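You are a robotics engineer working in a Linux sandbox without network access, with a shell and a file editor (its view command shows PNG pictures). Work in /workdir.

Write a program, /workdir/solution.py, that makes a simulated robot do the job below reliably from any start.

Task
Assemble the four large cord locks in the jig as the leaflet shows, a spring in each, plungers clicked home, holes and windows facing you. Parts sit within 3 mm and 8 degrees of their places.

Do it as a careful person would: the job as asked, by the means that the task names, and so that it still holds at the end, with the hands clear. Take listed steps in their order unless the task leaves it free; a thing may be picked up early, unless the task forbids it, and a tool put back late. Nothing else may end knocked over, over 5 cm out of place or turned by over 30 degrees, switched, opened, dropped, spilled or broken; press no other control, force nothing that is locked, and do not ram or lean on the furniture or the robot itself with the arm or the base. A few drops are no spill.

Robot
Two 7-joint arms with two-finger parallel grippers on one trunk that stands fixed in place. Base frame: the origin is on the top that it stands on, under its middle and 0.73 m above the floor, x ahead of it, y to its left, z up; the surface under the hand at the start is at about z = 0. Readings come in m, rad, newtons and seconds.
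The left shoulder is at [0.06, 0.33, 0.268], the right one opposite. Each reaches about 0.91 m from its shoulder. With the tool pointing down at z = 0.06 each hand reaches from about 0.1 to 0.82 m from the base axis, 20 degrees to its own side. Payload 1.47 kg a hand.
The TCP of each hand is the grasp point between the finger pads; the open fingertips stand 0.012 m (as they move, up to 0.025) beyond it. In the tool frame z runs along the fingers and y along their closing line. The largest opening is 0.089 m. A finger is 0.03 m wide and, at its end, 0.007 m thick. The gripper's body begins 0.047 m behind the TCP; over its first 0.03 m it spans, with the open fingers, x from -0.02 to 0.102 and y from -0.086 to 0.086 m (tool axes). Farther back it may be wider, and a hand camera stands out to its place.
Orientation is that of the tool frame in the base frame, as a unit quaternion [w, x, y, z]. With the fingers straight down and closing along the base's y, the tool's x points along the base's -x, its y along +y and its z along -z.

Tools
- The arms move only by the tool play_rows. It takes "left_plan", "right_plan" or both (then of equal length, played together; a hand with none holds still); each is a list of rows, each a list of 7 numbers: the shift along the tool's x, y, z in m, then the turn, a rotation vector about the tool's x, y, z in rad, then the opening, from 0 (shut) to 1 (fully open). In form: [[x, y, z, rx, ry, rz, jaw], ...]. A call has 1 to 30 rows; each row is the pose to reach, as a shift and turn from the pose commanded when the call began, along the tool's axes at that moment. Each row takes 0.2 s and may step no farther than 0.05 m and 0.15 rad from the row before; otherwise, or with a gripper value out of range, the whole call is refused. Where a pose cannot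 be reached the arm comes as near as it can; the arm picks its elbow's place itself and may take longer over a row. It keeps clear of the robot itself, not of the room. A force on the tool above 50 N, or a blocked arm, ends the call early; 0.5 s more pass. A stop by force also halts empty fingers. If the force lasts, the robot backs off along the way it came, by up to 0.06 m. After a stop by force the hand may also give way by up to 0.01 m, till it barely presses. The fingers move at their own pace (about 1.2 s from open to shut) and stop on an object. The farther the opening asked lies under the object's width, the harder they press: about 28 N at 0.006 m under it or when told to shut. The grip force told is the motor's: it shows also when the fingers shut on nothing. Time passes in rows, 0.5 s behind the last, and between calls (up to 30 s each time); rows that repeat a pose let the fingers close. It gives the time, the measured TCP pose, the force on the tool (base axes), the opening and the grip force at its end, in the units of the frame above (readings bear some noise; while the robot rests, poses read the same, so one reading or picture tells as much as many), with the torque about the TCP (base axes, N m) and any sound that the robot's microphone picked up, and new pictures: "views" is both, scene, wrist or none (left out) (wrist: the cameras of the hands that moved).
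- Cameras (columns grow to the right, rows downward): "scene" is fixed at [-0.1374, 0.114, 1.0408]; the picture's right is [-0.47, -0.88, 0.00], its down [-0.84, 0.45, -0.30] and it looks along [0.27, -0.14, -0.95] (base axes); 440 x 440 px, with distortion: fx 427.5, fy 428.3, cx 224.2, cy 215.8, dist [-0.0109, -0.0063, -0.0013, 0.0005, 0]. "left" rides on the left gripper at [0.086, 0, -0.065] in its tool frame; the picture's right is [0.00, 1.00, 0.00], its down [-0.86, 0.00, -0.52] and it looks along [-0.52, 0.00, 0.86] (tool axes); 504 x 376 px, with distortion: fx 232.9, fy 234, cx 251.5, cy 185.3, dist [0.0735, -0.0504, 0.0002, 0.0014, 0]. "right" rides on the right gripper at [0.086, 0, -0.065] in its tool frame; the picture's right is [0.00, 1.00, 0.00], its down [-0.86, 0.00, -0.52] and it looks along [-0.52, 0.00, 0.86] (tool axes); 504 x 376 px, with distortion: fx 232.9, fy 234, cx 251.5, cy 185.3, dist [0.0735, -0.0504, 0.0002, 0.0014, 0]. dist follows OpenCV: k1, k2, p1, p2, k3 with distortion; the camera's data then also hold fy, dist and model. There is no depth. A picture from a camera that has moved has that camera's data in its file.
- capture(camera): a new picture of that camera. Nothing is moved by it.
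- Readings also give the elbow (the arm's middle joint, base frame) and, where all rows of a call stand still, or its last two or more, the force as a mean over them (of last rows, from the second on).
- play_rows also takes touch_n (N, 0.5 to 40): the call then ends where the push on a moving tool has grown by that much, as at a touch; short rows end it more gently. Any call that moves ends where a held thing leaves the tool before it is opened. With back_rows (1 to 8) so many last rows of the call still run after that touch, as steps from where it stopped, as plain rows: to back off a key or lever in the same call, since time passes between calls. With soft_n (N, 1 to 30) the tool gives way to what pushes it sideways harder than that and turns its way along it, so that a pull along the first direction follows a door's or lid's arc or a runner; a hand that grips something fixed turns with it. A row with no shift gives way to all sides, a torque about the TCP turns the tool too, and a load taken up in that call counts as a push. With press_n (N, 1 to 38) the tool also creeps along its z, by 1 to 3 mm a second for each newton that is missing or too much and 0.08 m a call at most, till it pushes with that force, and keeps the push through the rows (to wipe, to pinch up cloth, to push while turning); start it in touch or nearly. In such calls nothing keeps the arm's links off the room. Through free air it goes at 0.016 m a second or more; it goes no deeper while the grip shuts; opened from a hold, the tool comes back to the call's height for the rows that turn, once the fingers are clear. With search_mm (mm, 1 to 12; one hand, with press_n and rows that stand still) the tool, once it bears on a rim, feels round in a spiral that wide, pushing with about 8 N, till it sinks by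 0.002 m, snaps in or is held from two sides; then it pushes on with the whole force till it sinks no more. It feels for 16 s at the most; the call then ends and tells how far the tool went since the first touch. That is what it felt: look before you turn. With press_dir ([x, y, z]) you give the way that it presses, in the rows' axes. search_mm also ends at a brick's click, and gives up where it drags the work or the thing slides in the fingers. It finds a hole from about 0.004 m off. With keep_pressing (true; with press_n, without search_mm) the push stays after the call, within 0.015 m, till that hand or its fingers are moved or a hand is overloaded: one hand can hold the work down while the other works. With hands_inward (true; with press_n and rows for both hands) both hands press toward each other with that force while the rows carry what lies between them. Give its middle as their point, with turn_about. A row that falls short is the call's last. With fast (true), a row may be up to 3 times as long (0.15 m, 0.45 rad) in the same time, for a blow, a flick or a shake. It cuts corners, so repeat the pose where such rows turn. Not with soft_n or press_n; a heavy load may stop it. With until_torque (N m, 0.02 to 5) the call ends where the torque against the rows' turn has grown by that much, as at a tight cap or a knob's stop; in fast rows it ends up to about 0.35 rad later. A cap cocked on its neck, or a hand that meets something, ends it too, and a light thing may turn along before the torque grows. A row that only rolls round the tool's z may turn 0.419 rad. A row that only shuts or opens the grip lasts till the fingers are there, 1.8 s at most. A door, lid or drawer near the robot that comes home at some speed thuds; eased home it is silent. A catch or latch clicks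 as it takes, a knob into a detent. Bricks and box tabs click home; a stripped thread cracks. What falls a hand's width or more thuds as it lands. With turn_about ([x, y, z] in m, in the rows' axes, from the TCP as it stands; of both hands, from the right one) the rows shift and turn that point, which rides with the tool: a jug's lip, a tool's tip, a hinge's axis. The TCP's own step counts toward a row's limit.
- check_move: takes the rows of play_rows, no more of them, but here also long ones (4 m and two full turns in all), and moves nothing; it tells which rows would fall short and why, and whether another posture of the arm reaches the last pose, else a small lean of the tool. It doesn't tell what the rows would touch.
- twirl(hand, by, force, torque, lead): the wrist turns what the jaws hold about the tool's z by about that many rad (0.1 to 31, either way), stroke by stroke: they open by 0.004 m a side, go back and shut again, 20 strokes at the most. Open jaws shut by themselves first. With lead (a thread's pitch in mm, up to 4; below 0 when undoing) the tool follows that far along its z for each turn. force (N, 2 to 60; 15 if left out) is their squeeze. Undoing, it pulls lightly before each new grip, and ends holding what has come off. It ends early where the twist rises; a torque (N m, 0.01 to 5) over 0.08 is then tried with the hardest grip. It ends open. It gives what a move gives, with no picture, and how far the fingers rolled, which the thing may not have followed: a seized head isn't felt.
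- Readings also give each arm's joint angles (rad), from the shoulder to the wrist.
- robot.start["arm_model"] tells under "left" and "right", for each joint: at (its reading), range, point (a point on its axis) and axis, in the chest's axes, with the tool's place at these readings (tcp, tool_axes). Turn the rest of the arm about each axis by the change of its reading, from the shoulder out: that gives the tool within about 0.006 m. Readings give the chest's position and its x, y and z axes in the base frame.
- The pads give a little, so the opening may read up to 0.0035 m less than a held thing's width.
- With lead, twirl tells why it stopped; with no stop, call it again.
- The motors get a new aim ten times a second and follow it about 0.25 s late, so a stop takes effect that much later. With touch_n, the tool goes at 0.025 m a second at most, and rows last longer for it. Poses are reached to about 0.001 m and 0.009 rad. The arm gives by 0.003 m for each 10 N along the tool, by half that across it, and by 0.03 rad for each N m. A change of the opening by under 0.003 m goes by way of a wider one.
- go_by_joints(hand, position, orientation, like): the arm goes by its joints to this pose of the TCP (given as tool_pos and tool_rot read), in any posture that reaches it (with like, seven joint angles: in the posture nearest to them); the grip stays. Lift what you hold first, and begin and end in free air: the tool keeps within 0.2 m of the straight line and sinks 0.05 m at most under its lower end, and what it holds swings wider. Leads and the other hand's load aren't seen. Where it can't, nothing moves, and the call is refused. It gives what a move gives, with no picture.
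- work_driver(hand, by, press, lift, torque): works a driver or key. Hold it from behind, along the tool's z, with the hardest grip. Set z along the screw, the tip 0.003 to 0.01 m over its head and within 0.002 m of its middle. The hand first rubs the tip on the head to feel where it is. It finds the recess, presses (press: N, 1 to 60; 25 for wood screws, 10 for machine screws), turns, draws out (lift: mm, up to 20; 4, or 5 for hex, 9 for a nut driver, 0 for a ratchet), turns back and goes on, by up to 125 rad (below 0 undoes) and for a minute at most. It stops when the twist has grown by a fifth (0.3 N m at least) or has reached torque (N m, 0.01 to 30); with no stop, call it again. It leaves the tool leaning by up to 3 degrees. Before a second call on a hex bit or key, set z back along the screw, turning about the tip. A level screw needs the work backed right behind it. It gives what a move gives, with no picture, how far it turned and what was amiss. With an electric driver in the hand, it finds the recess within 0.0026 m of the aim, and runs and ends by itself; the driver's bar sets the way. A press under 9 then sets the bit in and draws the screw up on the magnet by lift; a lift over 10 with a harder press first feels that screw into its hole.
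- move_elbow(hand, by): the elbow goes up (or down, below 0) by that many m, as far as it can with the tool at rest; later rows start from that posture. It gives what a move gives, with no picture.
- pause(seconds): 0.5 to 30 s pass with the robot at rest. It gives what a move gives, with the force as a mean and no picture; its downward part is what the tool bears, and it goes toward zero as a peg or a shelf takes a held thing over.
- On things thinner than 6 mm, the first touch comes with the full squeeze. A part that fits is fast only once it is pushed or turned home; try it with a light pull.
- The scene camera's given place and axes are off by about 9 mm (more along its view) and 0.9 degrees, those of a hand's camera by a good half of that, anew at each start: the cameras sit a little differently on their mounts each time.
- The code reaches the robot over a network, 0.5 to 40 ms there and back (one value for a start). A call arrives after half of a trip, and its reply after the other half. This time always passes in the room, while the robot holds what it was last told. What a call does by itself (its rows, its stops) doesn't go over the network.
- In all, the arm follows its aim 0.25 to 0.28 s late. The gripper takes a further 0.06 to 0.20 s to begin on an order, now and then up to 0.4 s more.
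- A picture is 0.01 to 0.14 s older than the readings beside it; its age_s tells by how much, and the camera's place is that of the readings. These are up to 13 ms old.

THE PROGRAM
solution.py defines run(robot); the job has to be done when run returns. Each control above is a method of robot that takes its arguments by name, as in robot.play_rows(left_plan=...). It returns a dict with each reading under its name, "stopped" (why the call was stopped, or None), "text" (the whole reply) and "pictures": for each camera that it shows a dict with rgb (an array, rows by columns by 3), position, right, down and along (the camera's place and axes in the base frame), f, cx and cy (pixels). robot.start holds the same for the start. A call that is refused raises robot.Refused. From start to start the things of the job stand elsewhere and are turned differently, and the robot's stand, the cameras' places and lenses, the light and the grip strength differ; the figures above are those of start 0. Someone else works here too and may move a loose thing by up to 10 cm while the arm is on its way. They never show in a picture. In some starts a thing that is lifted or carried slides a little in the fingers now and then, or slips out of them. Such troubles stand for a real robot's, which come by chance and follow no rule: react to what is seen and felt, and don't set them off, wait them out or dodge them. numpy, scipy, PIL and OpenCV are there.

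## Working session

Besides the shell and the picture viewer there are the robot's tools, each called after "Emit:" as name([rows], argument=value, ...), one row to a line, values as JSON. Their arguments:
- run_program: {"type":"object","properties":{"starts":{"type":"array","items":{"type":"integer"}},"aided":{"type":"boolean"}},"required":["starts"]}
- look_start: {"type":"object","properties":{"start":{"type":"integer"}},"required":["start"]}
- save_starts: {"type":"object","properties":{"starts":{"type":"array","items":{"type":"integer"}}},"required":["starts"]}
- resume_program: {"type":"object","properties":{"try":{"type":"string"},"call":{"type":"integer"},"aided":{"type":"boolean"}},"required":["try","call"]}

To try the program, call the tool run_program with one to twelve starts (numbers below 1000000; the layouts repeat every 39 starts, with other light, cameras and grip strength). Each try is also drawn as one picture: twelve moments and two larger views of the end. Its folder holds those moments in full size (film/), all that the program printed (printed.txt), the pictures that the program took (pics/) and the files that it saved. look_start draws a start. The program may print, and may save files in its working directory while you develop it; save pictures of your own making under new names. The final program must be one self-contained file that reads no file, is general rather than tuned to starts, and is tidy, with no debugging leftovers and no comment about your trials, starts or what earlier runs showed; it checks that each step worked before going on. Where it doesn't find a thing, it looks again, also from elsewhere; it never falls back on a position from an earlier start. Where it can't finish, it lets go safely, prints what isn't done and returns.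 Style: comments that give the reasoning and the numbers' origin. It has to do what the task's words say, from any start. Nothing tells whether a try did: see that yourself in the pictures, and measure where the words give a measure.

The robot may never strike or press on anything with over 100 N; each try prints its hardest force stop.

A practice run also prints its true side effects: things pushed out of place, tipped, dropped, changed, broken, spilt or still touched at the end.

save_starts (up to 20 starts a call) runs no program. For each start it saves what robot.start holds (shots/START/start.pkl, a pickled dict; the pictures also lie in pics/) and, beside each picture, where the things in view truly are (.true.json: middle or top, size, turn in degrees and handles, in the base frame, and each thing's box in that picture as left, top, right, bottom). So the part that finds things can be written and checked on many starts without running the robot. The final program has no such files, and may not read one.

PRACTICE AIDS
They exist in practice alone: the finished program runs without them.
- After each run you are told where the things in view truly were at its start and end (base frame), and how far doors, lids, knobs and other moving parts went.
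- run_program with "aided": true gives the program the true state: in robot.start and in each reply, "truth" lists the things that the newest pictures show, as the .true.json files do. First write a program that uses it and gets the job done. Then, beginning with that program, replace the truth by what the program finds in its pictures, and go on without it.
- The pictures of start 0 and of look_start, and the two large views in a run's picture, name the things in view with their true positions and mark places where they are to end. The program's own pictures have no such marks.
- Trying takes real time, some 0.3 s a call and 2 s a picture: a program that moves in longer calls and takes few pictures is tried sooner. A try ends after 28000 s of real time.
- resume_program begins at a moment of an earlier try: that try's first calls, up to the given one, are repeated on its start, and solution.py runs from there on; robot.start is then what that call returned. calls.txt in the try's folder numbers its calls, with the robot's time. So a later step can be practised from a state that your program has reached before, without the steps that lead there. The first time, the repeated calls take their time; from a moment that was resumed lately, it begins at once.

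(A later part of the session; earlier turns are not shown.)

View /workdir/v/a.png

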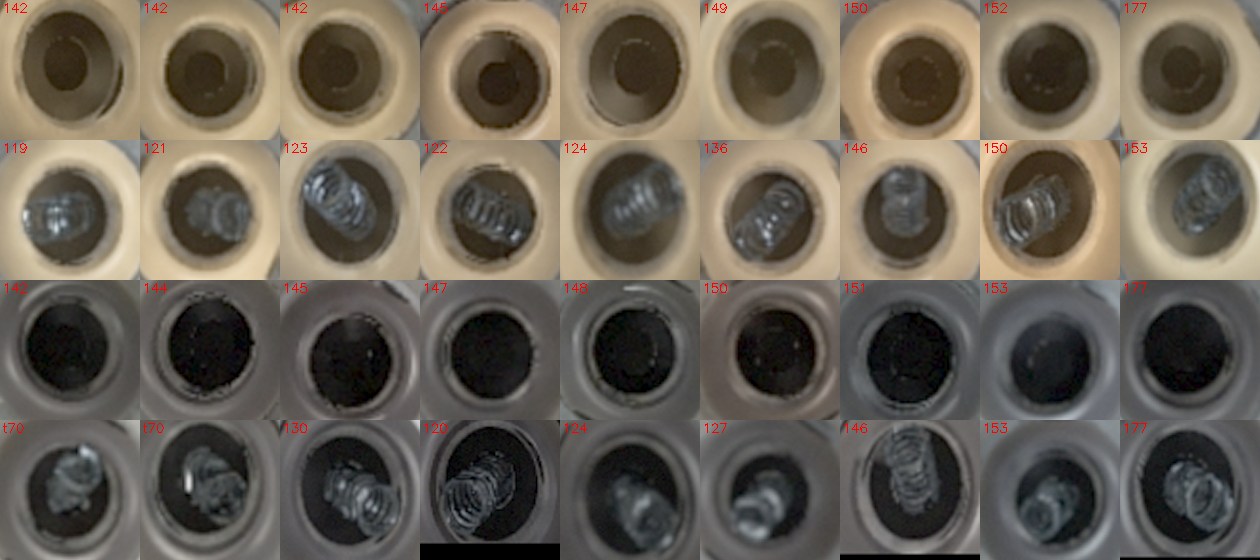

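```bash
cd /workdir; wc -l src/*.py; cat src/i_handle.py
```

```text
    93 src/a_geometry.py
    75 src/b_shapes.py
   109 src/c_camera.py
    49 src/d_outline.py
   106 src/d_part.py
    65 src/d_vision.py
    61 src/d_zcal.py
   157 src/e_bench.py
   242 src/e_see.py
   114 src/e_study.py
    52 src/e_tell.py
   208 src/f_arm.py
   116 src/g_move.py
   222 src/h_find.py
   195 src/i_handle.py
   230 src/j_job.py
  2094 total


# ---------------------------------------------------------------- picking up and setting down

GRASP_ROOM = 8 * MM           # opening beyond a part's width: several times the error of aim
FLATTEST_PITCH = -72 * DEG    # any flatter, and the plug on the hand would meet the bench before a held part does
PAD_HALF_WIDTH = 15 * MM
PAD_OFFSETS = np.array([0, 3, -3, 6, -6, 9, -9, 11, -11, 12.5, -12.5, 13.5, -13.5]) * MM
END_HOLD = 6 * MM             # so much of a lying part is between the pads when it is stood up
# A plunger's cap is not quite round: with the hand at these angles to its window it measures 0.4 mm less
# than with the hand along it. Held by a corner between two such facets, it may roll onto one of them.
CAP_FACETS = np.array([12, -12, 36, -36]) * DEG


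@dataclass
class Grasps:
    poses: np.ndarray  # the best first
    width: float       # the most that the part can measure between the fingers


class Handler(Finder):
    def __init__(self, robot):
        super().__init__(robot)
        self.failed_grasps = np.zeros((0, 5))

    def grasp_options(self, part, yaws, pitches, offsets):
        """Poses for all combinations, with the gripped spot that far along the pads; and what each costs."""
        kind = part.kind
        yaw, pitch, offset = grid(yaws, np.array(pitches) * DEG, offsets).T
        spot = part.centre if kind is SHELL or part.lying else at_height(part.centre, part.centre[2] + kind.grip_height - kind.height / 2)
        local = np.c_[offset, 0 * offset, np.full(len(yaw), fingertip(2 * kind.radius) - kind.grip_depth)]
        poses = raised(poses_holding(spot, local, yaw, pitch), 2 * kind.radius, part.ground + 0.3 * MM)
        return poses, np.abs(offset) / (2 * MM) + np.abs(pitch) / (8 * DEG)

    def ranked(self, arm, part, poses, cost, width, least_room):
        room = self.room(arm, poses, width + GRASP_ROOM, part)
        failures = ((level_distance(poses[:, None], self.failed_grasps) < 0.02)
                    & (np.abs(wrap(poses[:, 3:4] - self.failed_grasps[:, 3], np.pi)) < 25 * DEG)).sum(1)
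        cost = (cost + arm.effort(poses) / 10 + 3 * np.maximum(4 - room / MM, 0) + 10 * failures
                + 2 * ~self.in_sight(raised(poses, width, part.ground + LOOK_HEIGHT), width, part))
        return Grasps(poses[room >= least_room][np.argsort(cost[room >= least_room])], width)

    def yaws_round(self, part):
        """All round from the hole's direction, and square to the jig for parts that stand close to it."""
        first = bearing(part.axis if part.hole is None else part.hole)
        return np.r_[first + np.arange(36) * 10 * DEG, self.bench.yaw + np.arange(4) * 90 * DEG]

    def jig_grasps(self, part, nest, facing=None):
        """Grasps of an upright part with which the main hand can also put it into that nest.

        The hand is turned along the part's hole, or along `facing`, as nearly as there is room for.
        """
        yaws = bearing(part.hole) + np.r_[CAP_FACETS, CAP_FACETS + np.pi] if part.kind is PLUNGER else self.yaws_round(part)
        poses, cost = self.grasp_options(part, yaws, [0, 6, 11, 15], PAD_OFFSETS)
        pitch = poses[:, 4]
        askew = 0 * cost if part.hole is None else wrap(poses[:, 3] - bearing(part.hole), np.pi)
        local = ((part.centre - poses[:, :3])[:, None] @ tool_axes(poses))[:, 0]
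        over = at_height(nest.centre, SHELL_TOP + part.kind.height / 2 - (8 * MM if part.kind is SHELL else 0))
        good = np.any([self.room(self.main, poses_holding(over, local, self.bench.yaw + askew + way, pitch), 0.036) > 2 * MM
                       for way in (0, np.pi)], axis=0)
        good &= np.abs(askew) < 61 * DEG  # pads on a shell's holes would twist it
        if part.kind is SHELL:  # it drops into the nest by as much as the pads reach below its middle
            drop = part.centre[2] - hand_corners(poses, 2 * SHELL.radius)[..., 2].min(1)
            good &= (np.abs(local[:, 0]) < 6.5 * MM) & (drop < 8.2 * MM)
            cost += drop / MM
        # The hand leans more than a little only where the nest is too close to the arm's base for it to stand straight.
        good &= pitch < pitch[good].min(initial=np.inf) + 7 * DEG
        cost += np.abs(askew if facing is None else wrap(poses[:, 3] - facing, np.pi)) / (10 * DEG) + pitch / (4 * DEG)
        return self.ranked(self.main, part, poses[good], cost[good], 2 * part.kind.radius, 2.5 * MM)

    def righting_grasps(self, part):
        """Grasps with the part's top towards the camera, so that laying the hand flat stands the part up."""
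        kind, yaws = part.kind, self.yaws_round(part)
        if part.tilt < 150 * DEG:
            yaws = bearing(part.axis) + np.array([np.pi, 0] if kind is SPRING else [np.pi])
        if kind is SHELL or not part.lying:
            poses, cost = self.grasp_options(part, yaws, [25, 15, 0], [0.0])
            cost = -cost
        else:  # only its top end is between the pads, at the corner that will be lowest
            poses, cost = self.grasp_options(part, yaws, [0], [-PAD_HALF_WIDTH + END_HOLD - kind.height / 2])
        return self.ranked(self.main, part, poses, cost, 2 * kind.radius, 1.5 * MM)

    def relay_grasps(self, arm, part):
        """Any grasp that will do for moving the part into the open as it is."""
        lying = part.lying and part.kind is not SHELL
        poses, cost = self.grasp_options(part, self.yaws_round(part), [0, 7, 15, 25, 33, -20, -35], PAD_OFFSETS)
        along = part.axis if lying else part.hole
        askew = 0 * cost if along is None else np.abs(wrap(poses[:, 3] - bearing(along), np.pi))
        # Where leaning has lifted the pads off the part, the grasp is no good.
        good = fingertip(0.02) - dot(part.centre - poses[:, :3], tool_axes(poses)[..., 2]) > (1 * MM if lying or part.kind is SHELL else -1)
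        width = np.hypot(2 * part.kind.radius, lying * part.kind.height)
        return self.ranked(arm, part, poses[good], (cost + askew / (10 * DEG))[good], width, 0.7 * MM)

    def hover(self, arm, part, grasps):
        """Go to just above the first of the grasps that is in reach; returns it, or None."""
        if not len(grasps.poses):
            return None
        opening = grasps.width + GRASP_ROOM
        hovers = raised(grasps.poses, opening, part.ground + LOOK_HEIGHT)
        tight = self.bench.clearance(hovers, opening) < 5 * MM
        hovers[tight] = raised(hovers[tight], opening, CLEAR_HEIGHT)
        chosen = self.travel(arm, hovers, opening, below=grasps.poses)
        return None if chosen is None else grasps.poses[chosen]

    def grip(self, arm, part, grasps, study=None):
        """Shut the fingers on the part, after another look from just above if it has a study. False if it is out of reach."""
        grasp = self.hover(arm, part, grasps)
        if grasp is None:
            return False
        if study:
            scene = self.scene(arm, part.floor)
            # This look counts most, since the arm's errors are the same here as at the grip.
            if scene.shows(part) and not (study.add(scene, 4.0) and study.part.agrees_with(part)):
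                self.failed_grasps = np.vstack([self.failed_grasps, grasp])  # the background may be to blame
                self.bench.forget(part)
                self.lost_near(part.centre)
                raise Setback(f"the {part} is not where it was")
            grasp, part = shifted(grasp, study.part.centre - part.centre), study.part
        met = arm.feel_for(grasp) > 2.5 * MM
        if not met:
            arm.set_jaw(part.kind.squeeze_to)
        if met or not arm.grips or not 2 * part.kind.radius - 3.5 * MM < arm.opening < grasps.width + 1.5 * MM:
            self.failed_grasps = np.vstack([self.failed_grasps, grasp])
            arm.set_jaw(grasps.width + GRASP_ROOM)
            raise Setback(f"the fingers {'met something beside' if met else 'got no proper hold of'} the {part}")
        arm.grip_pitch = grasp[4]
        arm.held = replace(part.moved(-arm.place @ arm.axes, arm.axes.T), floor=0.0)
        arm.held.centre[1] = 0  # the fingers centre it between them
        return True

    def pick(self, arm, study, grasps):
        if not self.grip(arm, study.part, grasps, study):
            return False
        self.bench.take_out(study.part)
        arm.lift()
        return True

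    def let_go(self, arm):
        """Open a little and draw back. Returns the part, placed where the hand had it."""
        part, arm.held = arm.held.moved(arm.place, arm.axes), None
        arm.set_jaw(arm.opening + GRASP_ROOM)
        arm.lift()
        return part

    def free_spots(self):
        """Places on the bench where the main hand can take a part from any side."""
        bench = self.bench
        spots = bench.from_jig(grid(np.arange(-0.22, 0.11, 0.02), np.arange(-0.32, 0.33, 0.02), [0.0]))
        reach = level_distance(spots, self.main.base)
        free = bench.is_open_bench(spots, 0.035) & (reach > 0.25) & (reach < 0.6) & (level_distance(spots, np.zeros(3)) > 0.17)
        free &= level_distance(spots, self.arms[1].base) > 0.25
        for place in [part.centre for part in bench.parts if part.belief > 0] + list(self.cells[(self.unseen >= 1) & (self.floors == 0)]):
            free &= level_distance(spots, place) > 0.04
        return spots[free]

    def set_down(self, arm, pitch):
        """Put the held part on a free spot, with the hand at this pitch."""
        held, spots = arm.held, self.free_spots()
        height = Part.resting(held.kind, tool_axes(np.r_[0, 0, 0, 0, pitch]) @ held.axis).centre
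        spot, yaw = grid(np.arange(len(spots)), arm.pose[3] + np.arange(36) * 10 * DEG).T
        poses = raised(poses_holding(spots[spot.astype(int)] + height, held.centre, yaw, pitch), arm.opening, 0.5 * MM)
        # A hand that lies flat must not lie where the map ends.
        poses = poses[self.stands_well(arm, poses) & (self.bench.beyond_area(poses[:, :3] - 0.13 * tool_axes(poses)[..., 2]) < -0.03)]
        poses = poses[np.argsort(arm.effort(poses) + level_distance(poses, arm.place) / 0.02)][:1000]
        poses = poses[self.room(arm, poses, arm.opening + GRASP_ROOM) > 6 * MM]
        chosen = self.travel(arm, raised(poses, arm.opening, arm.clear_height), below=poses, look=False)
        if chosen is None:
            raise Setback("there is no free spot in reach")
        arm.feel_for(poses[chosen])
        self.bench.add(self.let_go(arm))

    def survey(self):
        """Look at all that has not been seen, or may have changed: a spot is free only if it has been seen to be."""
        while self.look_somewhere_new(self.main):
            pass

    def move_into_open(self, study):
        """Put a part on a free spot, standing it up on the way if there is room for that grasp."""
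        part = study.part
        self.survey()
        if not part.upright and self.pick(self.main, study, self.righting_grasps(part)):
            return self.set_down(self.main, max(self.main.grip_pitch - part.tilt, FLATTEST_PITCH))
        for arm in self.arms:
            if self.pick(arm, study, self.relay_grasps(arm, part)):
                return self.set_down(arm, arm.grip_pitch)
        raise Setback(f"the {part} cannot be gripped where it is")

    def fetch(self, kind, nest):
        """End with such a part upright in the main hand."""
        for _ in range(5):
            study = self.find(kind, nest.part_in_place(kind).colour)
            if study.part.upright and study.suffices and self.pick(self.main, study, self.jig_grasps(study.part, nest)):
                return
            self.move_into_open(study)
        raise Setback(f"the {study.part} will not stand up")
```

```bash
cd /workdir; cat src/h_find.py src/e_tell.py
```

```text
# ---------------------------------------------------------------- searching the bench

class Finder(Mover):
    """Keeps the map of the bench up to date, and looks for what it lacks."""

    ROUND_HEIGHTS = (0.14, 0.11, 0.09)  # each round of searching looks from lower down, and from other places

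    def __init__(self, robot):
        super().__init__(robot)
        self.cells = self.floors = self.unseen = None
        self.outlooks, self.search_round, self.ruled_out = {}, 0, []

    def scene(self, arm, floor=0.0):
        return Scene(arm.view(), self.bench, floor)

    def spot_jig(self):
        """The jig's rough centre and yaw. If the first pictures do not show it, the hands make way and look about."""
        pictures = self.robot.start["pictures"]
        for azimuth in np.array([70, 20, -25, 70]) * DEG:
            for picture in (pictures[camera] for camera in ("scene", *ARM_BASES) if camera in pictures):
                if found := find_jig(View(picture)):
                    return found
            pictures = {}
            for arm in self.arms:
                way = np.sign(arm.base[1]) * azimuth
                goal = np.r_[arm.base + 0.4 * heading(way) + HIGH * UP, way + np.pi, 0]
                arm.follow(np.array([*arm.leg(arm.pose, goal, swing=True), goal]), look=True)
                pictures.update(arm.reply["pictures"])
            pictures.update(self.robot.capture(camera="scene")["pictures"])
        raise DeadEnd("the jig is not to be seen")

    def locate_jig(self):
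        """Measure the jig, and the main hand's camera with it, in pictures from all round."""
        self.bench = bench = self.bench or Bench(*self.spot_jig())
        self.arms.sort(key=lambda arm: level_distance(arm.base, bench.centre))
        arm, views = self.main, []
        for yaw, opening in ((90, MAX_OPENING), (0, 0.045), (180, 0.02), (270, MAX_OPENING)):
            yaws = bench.yaw + (yaw + np.array([0, 20, -20, 40, -40])) * DEG
            goals = poses_holding(bench.centre, np.array([0.02, 0, 0.11]), yaws, 0.0)
            if self.travel(arm, goals[self.room(arm, goals, opening) > 10 * MM], opening) is not None:
                views.append(arm.view())
        if len(views) < 2:
            raise Setback("the jig cannot be looked at from close by")
        arm.mount, centre, yaw = fit_jig(views, calibrate(views), bench.centre, bench.yaw)
        bench.place_jig(centre, yaw)
        fits = [view.support(*view.trace(bench.from_jig(jig_outline())), 1.4).mean() for view in views]
        if np.mean(fits) < 0.4:  # about 0.63 if all is right, and 0.3 if it is out by one nest
            raise Setback("the close pictures do not show the jig as expected")
        self.lay_out_search(0)
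        for view in views:
            self.update_map(Scene(view, bench))

    def lay_out_search(self, search_round):
        """Cells of bench to look at, and for each arm the poses that would show them."""
        bench, half = self.bench, JIG_SIZE[:2] / 2 + 2 * MM
        cells = bench.from_jig(np.concatenate([
            grid(np.arange(-0.34, 0.26, 0.02), np.arange(-0.46, 0.47, 0.02), [0.005]),
            grid([-half[0], half[0]], np.linspace(-half[1], half[1], 12), [0.002])]))  # the foot of the jig's walls
        cells = cells[bench.is_open_bench(cells)]
        tops = bench.from_jig(np.concatenate([grid([-0.02, 0.02], np.linspace(-0.1, 0.1, 9), [JIG_TOP]),
                                              grid([BLOCK_BEHIND_JIG], np.linspace(-0.06, 0.06, 5), [BLOCK_TOP])]))
        self.cells = np.concatenate([cells, tops + 0.005 * UP])
        self.floors = np.r_[np.zeros(len(cells)), tops[:, 2]]
        # Only a stray is beyond the area, or on top of something.
        self.unseen = np.where((bench.beyond_area(self.cells) < 0) & (self.floors == 0), 1.0, 0.5 * (search_round > 0))
        self.search_round, self.ruled_out = search_round, []
        phase = 0.37 * search_round
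        # Radius, camera's direction and pitch. To see the foot of its own base, an arm has to lean its hand.
        stances = np.concatenate([grid(np.arange(0.17, 0.7, 0.075), (np.arange(8) + phase) * 45 * DEG, [0.0]),
                                  grid([0.17, 0.21, 0.245], np.array([135, 180, 225]) * DEG, [30 * DEG])])
        options = np.concatenate([grid([radius], np.arange(-2.2 + phase * 0.07 / radius, 2.2, 0.07 / radius), [facing], [pitch])
                                  for radius, facing, pitch in stances])
        radius, azimuth, facing, pitch = options.T
        for arm in self.arms:
            places = arm.base + radius[:, None] * heading(azimuth) + self.ROUND_HEIGHTS[search_round % 3] * UP
            poses = np.c_[places, azimuth + facing, pitch][bench.beyond_area(places) < 0.05]
            poses = poses[self.room(arm, poses, MAX_OPENING) > 15 * MM]
            self.outlooks[arm] = poses, np.array([self.cells_shown(pose) for pose in poses]).reshape(-1, len(self.cells))

    def cells_shown(self, pose):
        """The cells that the camera shows well: beside and before the open fingers, near, and not too flatly."""
        camera = camera_places(pose[None])[0]
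        sight = self.cells - camera
        back, left, depth = (sight @ tool_axes(pose)).T
        shown = (back < 0.05 * depth) & (back > -0.75 * depth) & (np.abs(left) < 0.8 * depth)
        shown &= (np.linalg.norm(sight, axis=1) < Scene.RANGE - 0.01) & (unit(sight)[:, 2] < -0.55)
        shown[shown] = ~self.bench.hides(camera, self.cells[shown])
        return shown

    def look_somewhere_new(self, arm):
        poses, shown = self.outlooks[arm]
        gain = shown @ self.unseen
        order = np.argsort(-gain / (1 + arm.effort(poses) / 60))
        order = order[gain[order] > 1.9]
        chosen = self.travel(arm, poses[order], MAX_OPENING)
        if chosen is None:
            self.outlooks[arm] = np.delete(poses, order[:10], 0), np.delete(shown, order[:10], 0)
            return len(order) > 10
        shown = shown[order[chosen]]
        for floor in {0.0, *self.floors[shown & (self.unseen > 0)]}:
            self.update_map(self.scene(arm, floor))
        self.unseen[shown] = 0
        return True

    def update_map(self, scene):
        """A part that is seen again gains belief; one that should be in sight and is not loses it."""
        sighted = [part for part in scene.parts() if not any(part.overlaps(other) for other in self.ruled_out)]
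        for known in self.bench.parts:
            if known.floor == scene.floor and scene.shows(known) and not any(scene.covers(known, part.centre) for part in sighted):
                known.belief = min(known.belief, 6) - 4
        self.bench.parts = [known for known in self.bench.parts if known.belief > -5]
        for part in sighted:
            same = [known for known in self.bench.parts if known.overlaps(part)]
            best = max([part, *same], key=lambda one: one.belief)
            best.belief += 1.5 * any(known.kind is part.kind for known in same)
            self.bench.add(best)

    def lost_near(self, point, dropped=False):
        """The bench round this point is now the first place to look; things get moved by up to 0.1 m."""
        distance = level_distance(self.cells, point)
        urgency = np.where(distance < 0.13, 10.0, np.where(distance < 0.25, 1.0, 0.0))
        self.unseen = np.maximum(self.unseen, urgency * ((self.floors == 0) | dropped & (distance < 0.1)))

    def find(self, kind, colour):
        """The study of such a part. The likelier and cheaper ways of finding one are tried first."""
        tried, last_round = [], self.search_round + 2
        while True:
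            untried = [part for part in self.bench.parts if not any(part.overlaps(other) for other in tried)]
            likely = [part for part in untried if (part.kind, part.colour) == (kind, colour) and part.belief > 0]
            doubtful = sorted((part for part in untried if part.belief < CERTAIN), key=lambda part: -part.belief)
            alike = [part for part in doubtful if part.kind is kind]
            if likely:
                part = min(likely, key=lambda part: level_distance(part.centre, self.bench.centre) + (part.belief < 2))
            elif self.look_somewhere_new(self.main):
                continue
            elif alike:
                part = alike[0]
            elif self.look_somewhere_new(self.arms[1]):
                continue
            elif doubtful:
                part = doubtful[0]
            elif self.search_round < last_round:
                self.lay_out_search(self.search_round + 1)
                tried = []
                for part in self.bench.parts:
                    part.belief = min(part.belief, 6)
                continue
            else:
                raise DeadEnd(f"no {colour} {kind.name} is to be seen")
            tried.append(part)
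            with contextlib.suppress(OutOfSight):
                study = self.study(part, (kind, colour))
                if study and (study.part.kind, study.part.colour) == (kind, colour):
                    return study

    def study(self, part, sought=None):
        """Look at a part from as many sides as it takes, or till it is not the one sought. None if there is none."""
        study = Study(part)
        while len(study.looks) < 6 and len(study.wanted()):
            arm = self.go_close(study)
            if arm is None and not study.looks:
                raise OutOfSight(f"the {part} cannot be looked at")
            if arm is None:
                break
            scene = self.scene(arm, part.floor)
            if not study.looks and part.floor == 0:
                self.update_map(scene)
            self.bench.forget(study.part)
            found = study.add(scene)
            if part.belief > 3 and not (found and study.part.overlaps(part)):
                self.lost_near(part.centre)
            if not found:
                return None if study.looks else self.ruled_out.append(part)
            self.bench.add(study.part)
            if sought and study.sure_of_colour and (study.part.kind, study.part.colour) != sought:
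                break
        return study if study.part.belief >= CERTAIN else None

    # Elevation (degrees), distance (mm) and pitch (degrees) of a close look. The low ones show a
    # hole best; the others fit in tight places.
    STANCES = np.array([[30, 85, 38], [36, 115, 25], [62, 115, 0], [50, 135, 0], [32, 140, 25], [45, 160, 30],
                        [38, 175, 0], [40, 200, 25]])

    def close_poses(self, part, stances, yaws):
        (elevation, distance, pitch) = (stances * [DEG, MM, DEG]).T
        cameras = part.centre + distance[:, None] * (np.sin(elevation)[:, None] * UP - np.cos(elevation)[:, None] * heading(yaws))
        return raised(poses_holding(cameras, MOUNT_PLACE, yaws, pitch), 2 * part.kind.radius + 0.03, part.floor + LOOK_HEIGHT)

    def go_close(self, study):
        """Bring a camera close to the part, as nearly as can be along a wanted direction; tell whose, or None."""
        part, wanted = study.part, study.wanted()
        opening = 2 * part.kind.radius + 0.03
        options = grid(np.arange(len(self.STANCES)), wanted[0] + np.arange(36) * 10 * DEG)
        stances, yaws = self.STANCES[options[:, 0].astype(int)], options[:, 1]
        poses = self.close_poses(part, stances, yaws)
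        aside = np.abs(wrap(yaws[:, None] - wanted)).min(1)
        fresh = (np.abs(wrap(yaws[:, None] - study.directions)) > 25 * DEG).all(1)
        rim = at_height(part.centre, part.ground + 1 * MM) + (part.kind.radius + 2 * MM) * heading(np.arange(8) * 45 * DEG)
        hidden = self.bench.hides(camera_places(poses)[:, None], rim[self.bench.has_floor(rim, part.ground)]).any(1)
        cost = 0.4 * stances[:, 1] + aside / DEG + 30 * self.crowded(poses, part) + 30 * hidden
        for arm in self.arms:
            good = fresh & (self.room(arm, poses, opening) > 6 * MM) & self.in_sight(poses, opening, part)
            if self.travel(arm, poses[good][np.argsort((cost + arm.effort(poses))[good])], opening) is not None:
                return arm
            if study.looks:
                break
        return None

    def in_sight(self, poses, opening, part):
        foot = at_height(part.centre, part.ground + 3 * MM)
        return would_see(poses, opening, part.centre) & ~self.bench.hides(camera_places(poses), foot)

    def crowded(self, poses, part):
        """From which of these poses would another part be in line with this one?"""
        sights, crowded = unit(part.centre - camera_places(poses)), np.zeros(len(poses), bool)
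        for other in self.bench.parts:
            if other.belief > 0 and not other.overlaps(part):
                apart = np.linalg.norm(np.cross(other.centre - part.centre, sights), axis=1)
                crowded |= apart < (other.kind.height + part.kind.height) / 2 + 5 * MM
        return crowded


# ---------------------------------------------------------------- seeing what is in and over a nest

def see_spring(view, nest):
    """The spring that a look from straight above shows in the shell, or None.

    One that stands is a light ring with the dark bore inside and all round it; one that leans is a bar.
    """
    spring = nest.part_in_place(SPRING)
    shifts, ways = np.arange(-3, 3.1, 0.25) * MM, heading(np.arange(24) * 15 * DEG)
    middles = nest.centre + grid(shifts, shifts, [spring.spot(SPRING.height)[2]])

    def steel(points, discount=0.3):
        """Lightness, with red discounted: steel is bluer than the shade in a beige bore."""
        return view.read(view.project(points), view.logs) @ [-discount, 0, 1] / (1 - discount)

    def level(percentile, *radii):
        rings = middles[:, None] + np.concatenate([radius * MM * ways for radius in radii])
        return np.percentile(steel(rings, 0.7 if nest.colour == "beige" else 0.3), percentile, axis=1)

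    ring = level(25, 3) - np.maximum(level(75, 0.6, 1.2), level(85, 4.8, 5.4))
    if ring.max() > 0.2:  # 0.4 or more for one that stands, else under 0.06
        return replace(spring, centre=at_height(middles[np.argmax(ring)], spring.centre[2]))
    middle = middles[np.argmax(level(30, 7.9) - level(40, 6.5))]
    disc = grid(*[np.arange(-6, 6.1, 0.25) * MM] * 2, [0.0])
    disc = disc[np.linalg.norm(disc, axis=1) < 6 * MM]
    values = steel(middle + disc)
    bar = disc[values > np.percentile(values, 15) + 0.43]
    if len(bar) < 0.25 * len(disc):  # it covers half of the bore
        return None
    return replace(spring, axis=unit(UP + np.linalg.eigh(bar.T @ bar)[1][:, -1]))


def has_turned(scene, plunger):
    """Does a plunger in the fingers show its window plainly elsewhere than it should? It may have slid by 1 mm."""
    turns = np.arange(-90, 90, 2) * DEG
    fits = np.max([scene.hole_fits(replace(plunger, centre=plunger.centre + slide * UP), heading(bearing(plunger.hole) + turns))
                   for slide in (-MM, 0, MM)], axis=0)
    return fits[np.abs(turns) < 9 * DEG].max() < 0.7 * fits.max()  # 0.85 or more if it has not, about 0.55 a facet away


def see_plunger(scene, nest):
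    """The plunger that a look from the side shows in the shell, or None. Its height is taken against the shell's."""
    shell, home = nest.part_in_place(SHELL), nest.part_in_place(PLUNGER)
    _, shell = scene.slide([shell], shell.centre, 4 * MM)
    lifts = np.arange(-2, 12, 0.25)[:, None] * MM * UP
    outline = replace(home, centre=at_height(shell.centre, home.centre[2]) + lifts).silhouette(scene.view.place)
    fits = scene.support(outline[:, outline[0, :, :, 2].min(-1) > home.centre[2] - 1 * MM])  # the cap alone
    if fits.max() < 0.6:  # 0.75 or more with a plunger; the background alone gives up to 0.5
        return None
    return replace(home, centre=home.centre + lifts[np.argmax(fits)])
```

```bash
cd /workdir; cat src/a_geometry.py src/b_shapes.py src/j_job.py
```

```text
import contextlib
import itertools
from dataclasses import dataclass, field, replace

import cv2
import numpy as np
from scipy import ndimage
from scipy.spatial.transform import Rotation

MM = 0.001
DEG = np.pi / 180
UP = np.array([0.0, 0.0, 1.0])


# ---------------------------------------------------------------- geometry

def turn(rotation_vector):
    return Rotation.from_rotvec(rotation_vector).as_matrix()


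def turn_vector(matrix):
    return Rotation.from_matrix(matrix).as_rotvec()


def unit(v):
    return v / np.maximum(np.linalg.norm(v, axis=-1, keepdims=True), 1e-15)


def heading(angle):
    """Level unit vector(s) at this angle from the base's x."""
    return np.stack([np.cos(angle), np.sin(angle), np.zeros_like(angle, dtype=float)], -1)


def dot(a, b):
    return (a * b).sum(-1)


def angle_between(a, b):
    return np.arccos(np.clip(dot(unit(a), unit(b)), -1, 1))


def bearing(v):
    return np.arctan2(v[..., 1], v[..., 0])


def wrap(angle, period=2 * np.pi):
    return (angle + period / 2) % period - period / 2


def at_height(point, z):
    return np.asarray(point) * [1, 1, 0] + z * UP


def level_distance(a, b):
    return np.linalg.norm(np.asarray(a)[..., :2] - np.asarray(b)[..., :2], axis=-1)


def grid(*axes):
    """All combinations of the axes' values, one to a row."""
    return np.stack(np.meshgrid(*axes, indexing="ij"), -1).reshape(-1, len(axes))


# A pose of the hand is [x, y, z, yaw, pitch]: the fingers point down and the camera looks along
# `yaw`; `pitch` swings the fingertips that way, so that the hand leans towards its camera.

def tool_axes(pose):
    yaw, pitch = pose[..., 3], pose[..., 4, None]
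    ahead, cos, sin = heading(yaw), np.cos(pitch), np.sin(pitch)
    return np.stack([-cos * ahead - sin * UP, heading(yaw + np.pi / 2), sin * ahead - cos * UP], -1)


def pose_of(place, axes):
    yaw = bearing(axes[:, 1]) - np.pi / 2
    return np.r_[place, yaw, np.arctan2(axes[:, 2] @ heading(yaw), -axes[2, 2])]


def shifted(pose, shift):
    return pose + np.concatenate([shift, np.zeros(shift.shape[:-1] + (2,))], -1)


def poses_holding(point, local, yaw, pitch):
    """The poses with these yaws and pitches that have the tool-frame point `local` at `point`."""
    yaw, pitch = np.broadcast_arrays(yaw, pitch)
    poses = np.stack([0 * yaw, 0 * yaw, 0 * yaw, yaw, pitch], -1)
    return shifted(poses, point - (tool_axes(poses) @ local[..., None])[..., 0])


def crosses_boxes(origin, points, boxes):
    """Does the line from `origin` to each point pass right through one of the (low, high) boxes?"""
    way = (points - origin)[..., None, :] + 1e-12
    first, second = (boxes[:, 0] - origin[..., None, :]) / way, (boxes[:, 1] - origin[..., None, :]) / way
    enters, leaves = np.minimum(first, second).max(-1), np.maximum(first, second).min(-1)
    return ((enters < leaves) & (leaves > 0) & (leaves < 1)).any(-1)


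# ---------------------------------------------------------------- sizes

@dataclass(frozen=True)
class Kind:
    name: str
    radius: float
    height: float
    grip_height: float  # of the spot that is gripped, above the foot
    grip_depth: float   # how far that spot lies inside the fingertips
    squeeze_to: float   # the opening asked: 4 mm under the width presses with about 15 N


# Sizes were measured in pictures of the parts. Springs and plungers are held by their top ends,
# because the fingers cannot follow them into the shell.
SHELL = Kind("shell", 14 * MM, 22 * MM, 11 * MM, 4 * MM, 23 * MM)
SPRING = Kind("spring", 3.5 * MM, 14 * MM, 11 * MM, 3.5 * MM, 4 * MM)
PLUNGER = Kind("plunger", 7 * MM, 19 * MM, 16.5 * MM, 4 * MM, 10 * MM)
SHELL_FLAT = 8.7 * MM  # radius of the flats at a shell's foot and top

# The jig's frame: x from its labelled front to its back, y to the left, z up from the bench.
JIG_SIZE = np.array([56, 216, 24]) * MM
TAB_SIZE = np.array([24, 22, 9]) * MM  # at each end, with the head of its bolt
NEST_PITCH = 50 * MM
NEST_RADIUS = 15 * MM
LOCK_COLOURS = ("black", "beige", "black", "beige")  # left to right, as leaflet and labels say
FOOT_IN_JIG = {SHELL: 15 * MM, SPRING: 17 * MM, PLUNGER: 27 * MM}  # heights in a finished lock, in the leaflet's order
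NEST_FLOOR, JIG_TOP = FOOT_IN_JIG[SHELL], JIG_SIZE[2]
SHELL_TOP = NEST_FLOOR + SHELL.height

# The yellow spring block lies behind the jig and parallel to it.
BLOCK_SIZE = np.array([30, 136, 12]) * MM
BLOCK_BEHIND_JIG, BLOCK_TOP = 95 * MM, BLOCK_SIZE[2]

# The robot: each arm stands under its shoulder, the camera pole at the origin.
ARM_BASES = {"left": np.array([0.06, 0.33, 0.0]), "right": np.array([0.06, -0.33, 0.0])}
ARM_FOOT_RADIUS = 0.063
POLE_FOOT_RADIUS = 0.05
UPPER_ARM, FOREARM, LINK_RADIUS = 0.2977, 0.3512, 0.055  # lengths as in robot.start["arm_model"]
MAX_OPENING = 0.0888
FINGER_BOXES = 6  # the first so many of hand_boxes()


def fingertip(opening):
    """How far the fingertips stand beyond the TCP: they swing on 55 mm links, 12 to 25 mm out."""
    return 0.012 + 0.055 * (np.sqrt(1 - (opening / 0.11 - 0.1625) ** 2) - 0.7643)


def hand_boxes(opening):
    """The hand as (low, high) boxes in the tool frame, from the robot's description and pictures."""
    face, tip, linkage = opening / 2, fingertip(opening), 0.055 + 0.35 * opening
    finger = np.array([[[-0.016, face, tip - 0.014], [0.016, face + 0.0075, tip]],
                       [[-0.016, face, tip - 0.040], [0.016, face + 0.014, tip - 0.013]],
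                       [[-0.017, face, -0.050], [0.017, face + 0.025, tip - 0.038]]])
    other_finger = np.sort(finger * [1, -1, 1], axis=1)
    body = np.array([[[-0.012, -linkage, -0.090], [0.012, linkage, -0.047]],
                     [[-0.035, -0.055, -0.155], [0.035, 0.055, -0.055]],
                     [[-0.045, -0.045, -0.300], [0.045, 0.045, -0.155]],   # wrist
                     [[-0.056, -0.020, -0.125], [0.075, 0.020, -0.078]],   # plug and camera bracket
                     [[0.075, -0.016, -0.097], [0.110, 0.016, -0.061]]])   # camera
    return np.concatenate([finger, other_finger, body])


def hand_corners(poses, opening):
    boxes = hand_boxes(opening)
    corners = np.concatenate([grid(*box.T) for box in boxes])
    return poses[..., None, :3] + corners @ np.swapaxes(tool_axes(poses), -1, -2)


def raised(poses, opening, height):
    """These poses drawn back along the tool (or up, if it lies flat) until nothing of the hand is below `height`."""
    lacking = np.maximum(height - hand_corners(poses, opening)[..., 2].min(-1), 0)
    along = np.where(np.abs(poses[..., 4:]) < 45 * DEG, tool_axes(poses)[..., 2], -UP)
    return shifted(poses, along * (lacking / along[..., 2])[..., None])


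# ---------------------------------------------------------------- the job

class Job(Handler):
    """Each part is put in and then checked in a picture; what a check finds amiss is put right, or taken out again."""

    MOST_TURNS = 16            # of putting in and checking, for one part of one lock; it takes two if all goes well
    MOST_ASKEW = 5 * DEG       # the task allows 8 degrees, and a picture tells a shell's turn to within 2
    ROCKING = 28 * DEG         # a spring leans by up to 42 degrees, and tips back from under 27

    def bring_over(self, nest, foot_height):
        """Hold the part over the nest, its hole along the jig's front-to-back line. Returns that pose."""
        arm, held = self.main, self.main.held
        middle = nest.parts.get(SPRING, nest).centre  # a shell has 2 mm of play; its spring shows where it sits
        askew = 0 if held.hole is None else wrap(bearing(tool_axes(np.r_[0, 0, 0, 0, arm.grip_pitch]) @ held.hole), np.pi)
        poses = poses_holding(at_height(middle, foot_height + held.kind.height / 2), held.centre,
                              self.bench.yaw - askew + np.array([np.pi, 0]), arm.grip_pitch)
        poses = poses[self.room(arm, poses, arm.opening) > 1 * MM]
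        chosen = self.travel(arm, poses)
        if chosen is None:
            raise Setback(f"nest {nest.number} is out of reach")
        return poses[chosen]

    def put_shell(self, nest):
        """The fingers cannot enter the nest: they let go just above the jig."""
        arm = self.main
        over = self.bring_over(nest, JIG_TOP + 6 * MM)
        arm.feel_for(shifted(over, (JIG_TOP + 1 * MM - hand_corners(over, arm.opening)[:, 2].min()) * UP))
        self.let_go(arm)

    def put_spring(self, nest):
        """Its fall drives it into the pocket at the bottom of the bore."""
        self.bring_over(nest, SHELL_TOP + 6 * MM)
        self.let_go(self.main)

    def put_plunger(self, nest):
        arm, gap = self.main, 4 * MM
        over = self.bring_over(nest, SHELL_TOP + gap)
        if has_turned(self.scene(arm, NEST_FLOOR), arm.held.moved(arm.place, arm.axes)):  # once clicked, it turns no more
            raise Setback("the plunger has turned in the fingers")
        if arm.feel_for(shifted(over, -(gap + 5 * MM) * UP)) > 2.5 * MM:
            nest.expect(SPRING)
            raise Setback(f"the plunger does not enter shell {nest.number}")
        over = shifted(over, at_height(nest.centre - nest.parts[SPRING].centre, 0))
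        arm.straight(shifted(over, -(gap + 5 * MM) * UP))  # the plunger draws the shell to the middle of its nest
        # It clicks at about 5 N. The aim is 4 mm too deep, as the arm gives and the plunger may slide in the pads.
        for force in (9, 14):
            arm.straight(shifted(over, (FOOT_IN_JIG[PLUNGER] - SHELL_TOP - gap - 4 * MM) * UP), touch_n=force)
            if "snap" in str(arm.reply.get("heard")):
                break
        self.let_go(arm)

    def miss(self, kind, nest):
        del nest.parts[kind]
        self.lost_near(nest.centre, dropped=True)
        raise Setback(f"there is no {kind.name} in nest {nest.number}")

    def askew(self, part):
        return wrap(bearing(part.hole) - self.bench.yaw, np.pi)

    def square_up(self, part, nest, study=None):
        """Turn a part where it sits, till its hole runs from front to back."""
        print(f"The {part} in nest {nest.number} is turned by {self.askew(part) / DEG:.0f} degrees; turning it back.")
        arm = self.main
        if not self.grip(arm, part, self.jig_grasps(part, nest), study):
            raise Setback(f"the {part} in nest {nest.number} cannot be gripped")
        part = arm.held.moved(arm.place, arm.axes)
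        arm.straight(poses_holding(part.centre, arm.held.centre, arm.pose[3] - self.askew(part), arm.pose[4]))
        self.let_go(arm)

    def study_shell(self, nest):
        """Close looks at the shell that should be in a nest. It must not stay on the map as a loose part."""
        nest.expect(SHELL)
        shell = replace(nest.parts[SHELL], hole=heading(self.bench.yaw))
        try:
            return self.study(shell) or self.miss(SHELL, nest)
        finally:
            self.bench.forget(shell)

    def check_shell(self, nest):
        study = self.study_shell(nest)
        shell = study.part
        if shell.colour != nest.colour or not shell.upright:
            print(f"The shell in nest {nest.number} does not sit right; taking it out again.")
            self.move_into_open(study)
        elif abs(self.askew(shell)) > self.MOST_ASKEW:
            self.square_up(shell, nest, study)
        else:
            nest.unchecked.discard(SHELL)

    def inspect(self, nest, poses, opening, see, in_place):
        """What `see` finds in the nest, or None. Anything amiss is believed only after looks from three sides."""
        findings, poses = [], poses[self.room(self.main, poses, opening) > 5 * MM]
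        while len(findings) < 3 and (chosen := self.travel(self.main, poses, opening)) is not None:
            findings.append(see())
            if findings[-1] and in_place(findings[-1]):
                break
            poses = poses[np.abs(wrap(poses[:, 3] - poses[chosen, 3])) > 35 * DEG]
        if not findings:
            raise Setback(f"nest {nest.number} cannot be looked at")
        return next(filter(None, reversed(findings)), None)

    def check_spring(self, nest):
        arm, opening = self.main, 0.015
        yaws, pitches = grid(np.arange(12) * 30 * DEG, np.array([-12, 0]) * DEG).T
        poses = poses_holding(at_height(nest.centre, 0.12), MOUNT_PLACE, yaws, pitches)
        poses[:, 2] += np.maximum(LOOK_HEIGHT - hand_corners(poses, opening)[..., 2].min(1), 0)
        spring = self.inspect(nest, poses[np.argsort(arm.effort(poses) + pitches / (4 * DEG))], opening,
                              lambda: see_spring(arm.view(), nest), lambda spring: spring.upright)
        if spring is None:
            self.miss(SPRING, nest)
        if spring.upright:
            nest.parts[SPRING] = spring
            nest.unchecked.discard(SPRING)
        else:
            print(f"The spring in shell {nest.number} leans; rocking the shell.")
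            self.rock(nest, bearing(spring.axis))

    def rock(self, nest, way):
        """Take the shell up, tilt it to and fro this way so that its spring tips into the pocket, and put it back."""
        arm = self.main
        study = self.study_shell(nest)
        if not (study.part.upright and self.pick(arm, study, self.jig_grasps(study.part, nest, way))):
            raise Setback(f"shell {nest.number} cannot be gripped")
        spots = np.vstack([nest.centre, self.free_spots()])
        spots = at_height(spots[np.argsort(level_distance(spots, nest.centre))], arm.clear_height + 0.02)
        pitches = arm.grip_pitch + self.ROCKING * np.array([0, 1, -1, 1, -1, 0])
        swings = poses_holding(spots[:, None], arm.held.centre, np.full((len(spots), 1), arm.pose[3]), pitches)
        swings = swings[(self.room(arm, swings.reshape(-1, 5), arm.opening).reshape(len(spots), -1) > 10 * MM).all(1)]
        chosen = self.travel(arm, swings[:, 0], look=False)
        if chosen is not None:
            for pose in swings[chosen, 1:]:
                arm.straight(pose)
        self.put_shell(nest)
        nest.expect(SHELL)

    def check_plunger(self, nest):
        arm, home, opening = self.main, nest.parts[PLUNGER], 0.06
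        stances, yaws = grid(np.arange(3), self.bench.yaw + np.array([205, 155, 25, -25, 180, 0]) * DEG).T
        poses = self.close_poses(home, self.STANCES[stances.astype(int)], yaws)

        def is_home(plunger):  # it then shows 1 mm high; one that only rests on its spring stands 3 mm higher still
            return plunger.centre[2] < home.centre[2] + 2.4 * MM

        plunger = self.inspect(nest, poses[would_see(poses, opening, home.centre)], opening,
                               lambda: see_plunger(self.scene(arm, NEST_FLOOR), nest), is_home)
        if plunger is None:
            self.miss(PLUNGER, nest)
        if is_home(plunger):
            nest.unchecked.discard(PLUNGER)
            return
        print(f"The plunger in shell {nest.number} is not home; taking it out again.")
        self.survey()
        plunger.floor = SHELL_TOP
        if not self.grip(arm, plunger, self.relay_grasps(arm, plunger)):
            raise Setback(f"the plunger in shell {nest.number} cannot be gripped")
        self.bench.take_out(plunger)
        nest.expect(SPRING)
        self.set_down(arm, arm.grip_pitch)

    def take_turn(self, kind, nest):
        put, check = {SHELL: (self.put_shell, self.check_shell), SPRING: (self.put_spring, self.check_spring),
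                      PLUNGER: (self.put_plunger, self.check_plunger)}[kind]
        if kind in nest.parts:
            check(nest)
        else:
            self.fetch(kind, nest)
            put(nest)
            nest.expect(kind)

    def recover(self):
        """After a setback: get the hands clear and empty, and look for what they have lost."""
        for arm in self.arms:
            lost, arm.held = (None, arm.held) if arm.grips else (arm.held, None)
            arm.lift()
            if arm.held:
                self.set_down(arm, arm.grip_pitch)
            if lost:
                self.lost_near(arm.place, dropped=True)
                for nest in self.bench.nests:  # it may have fallen in
                    if level_distance(nest.centre, arm.place) < 0.04 and (lost.kind is SHELL or SHELL in nest.parts):
                        nest.expect(lost.kind)
                self.survey()

    def attempt(self, step, *arguments):
        """Run a step; returns the setback that it met, if any."""
        try:
            step(*arguments)
        except (Setback, self.robot.Refused) as setback:
            print(f"Setback: {setback}.")
            return setback
        return None

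    def assemble(self):
        """All shells, then all springs, then all plungers. A lock that is stuck does not hold up the others."""
        tasks = [(kind, nest) for kind in FOOT_IN_JIG for nest in self.bench.nests]
        turns, setback = dict.fromkeys(tasks, 0), None
        while True:
            undone = [(kind, nest) for kind, nest in tasks if not nest.has(kind)]
            stuck = {nest for kind, nest in undone if turns[kind, nest] >= self.MOST_TURNS}
            task = next(((kind, nest) for kind, nest in undone if nest not in stuck), None)
            if task is None:
                return [f"the {kind.name} of lock {nest.number}" for kind, nest in undone]
            setback = self.attempt(self.recover) if setback else self.attempt(self.take_turn, *task)
            turns[task] += self.MOST_TURNS if isinstance(setback, DeadEnd) else 1

    def withdraw(self, arm):
        """End with the hand empty and well clear of the work."""
        arm.lift()
        if arm.held and self.attempt(self.set_down, arm, arm.grip_pitch) and arm.held:
            arm.feel_for(arm.pose * [1, 1, 0, 1, 1])  # there is no better place than right here
            self.let_go(arm)
        self.park(arm)

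    def do(self):
        for _ in range(3):
            if not self.attempt(self.locate_jig):
                break
        else:
            print("Not done: any of the locks, as the jig was not found.")
            return
        undone = self.assemble()
        for arm in self.arms:
            self.attempt(self.withdraw, arm)
        print(f"Not done: {', '.join(undone)}." if undone else "All four locks are assembled.")


def run(robot):
    Job(robot).do()
```

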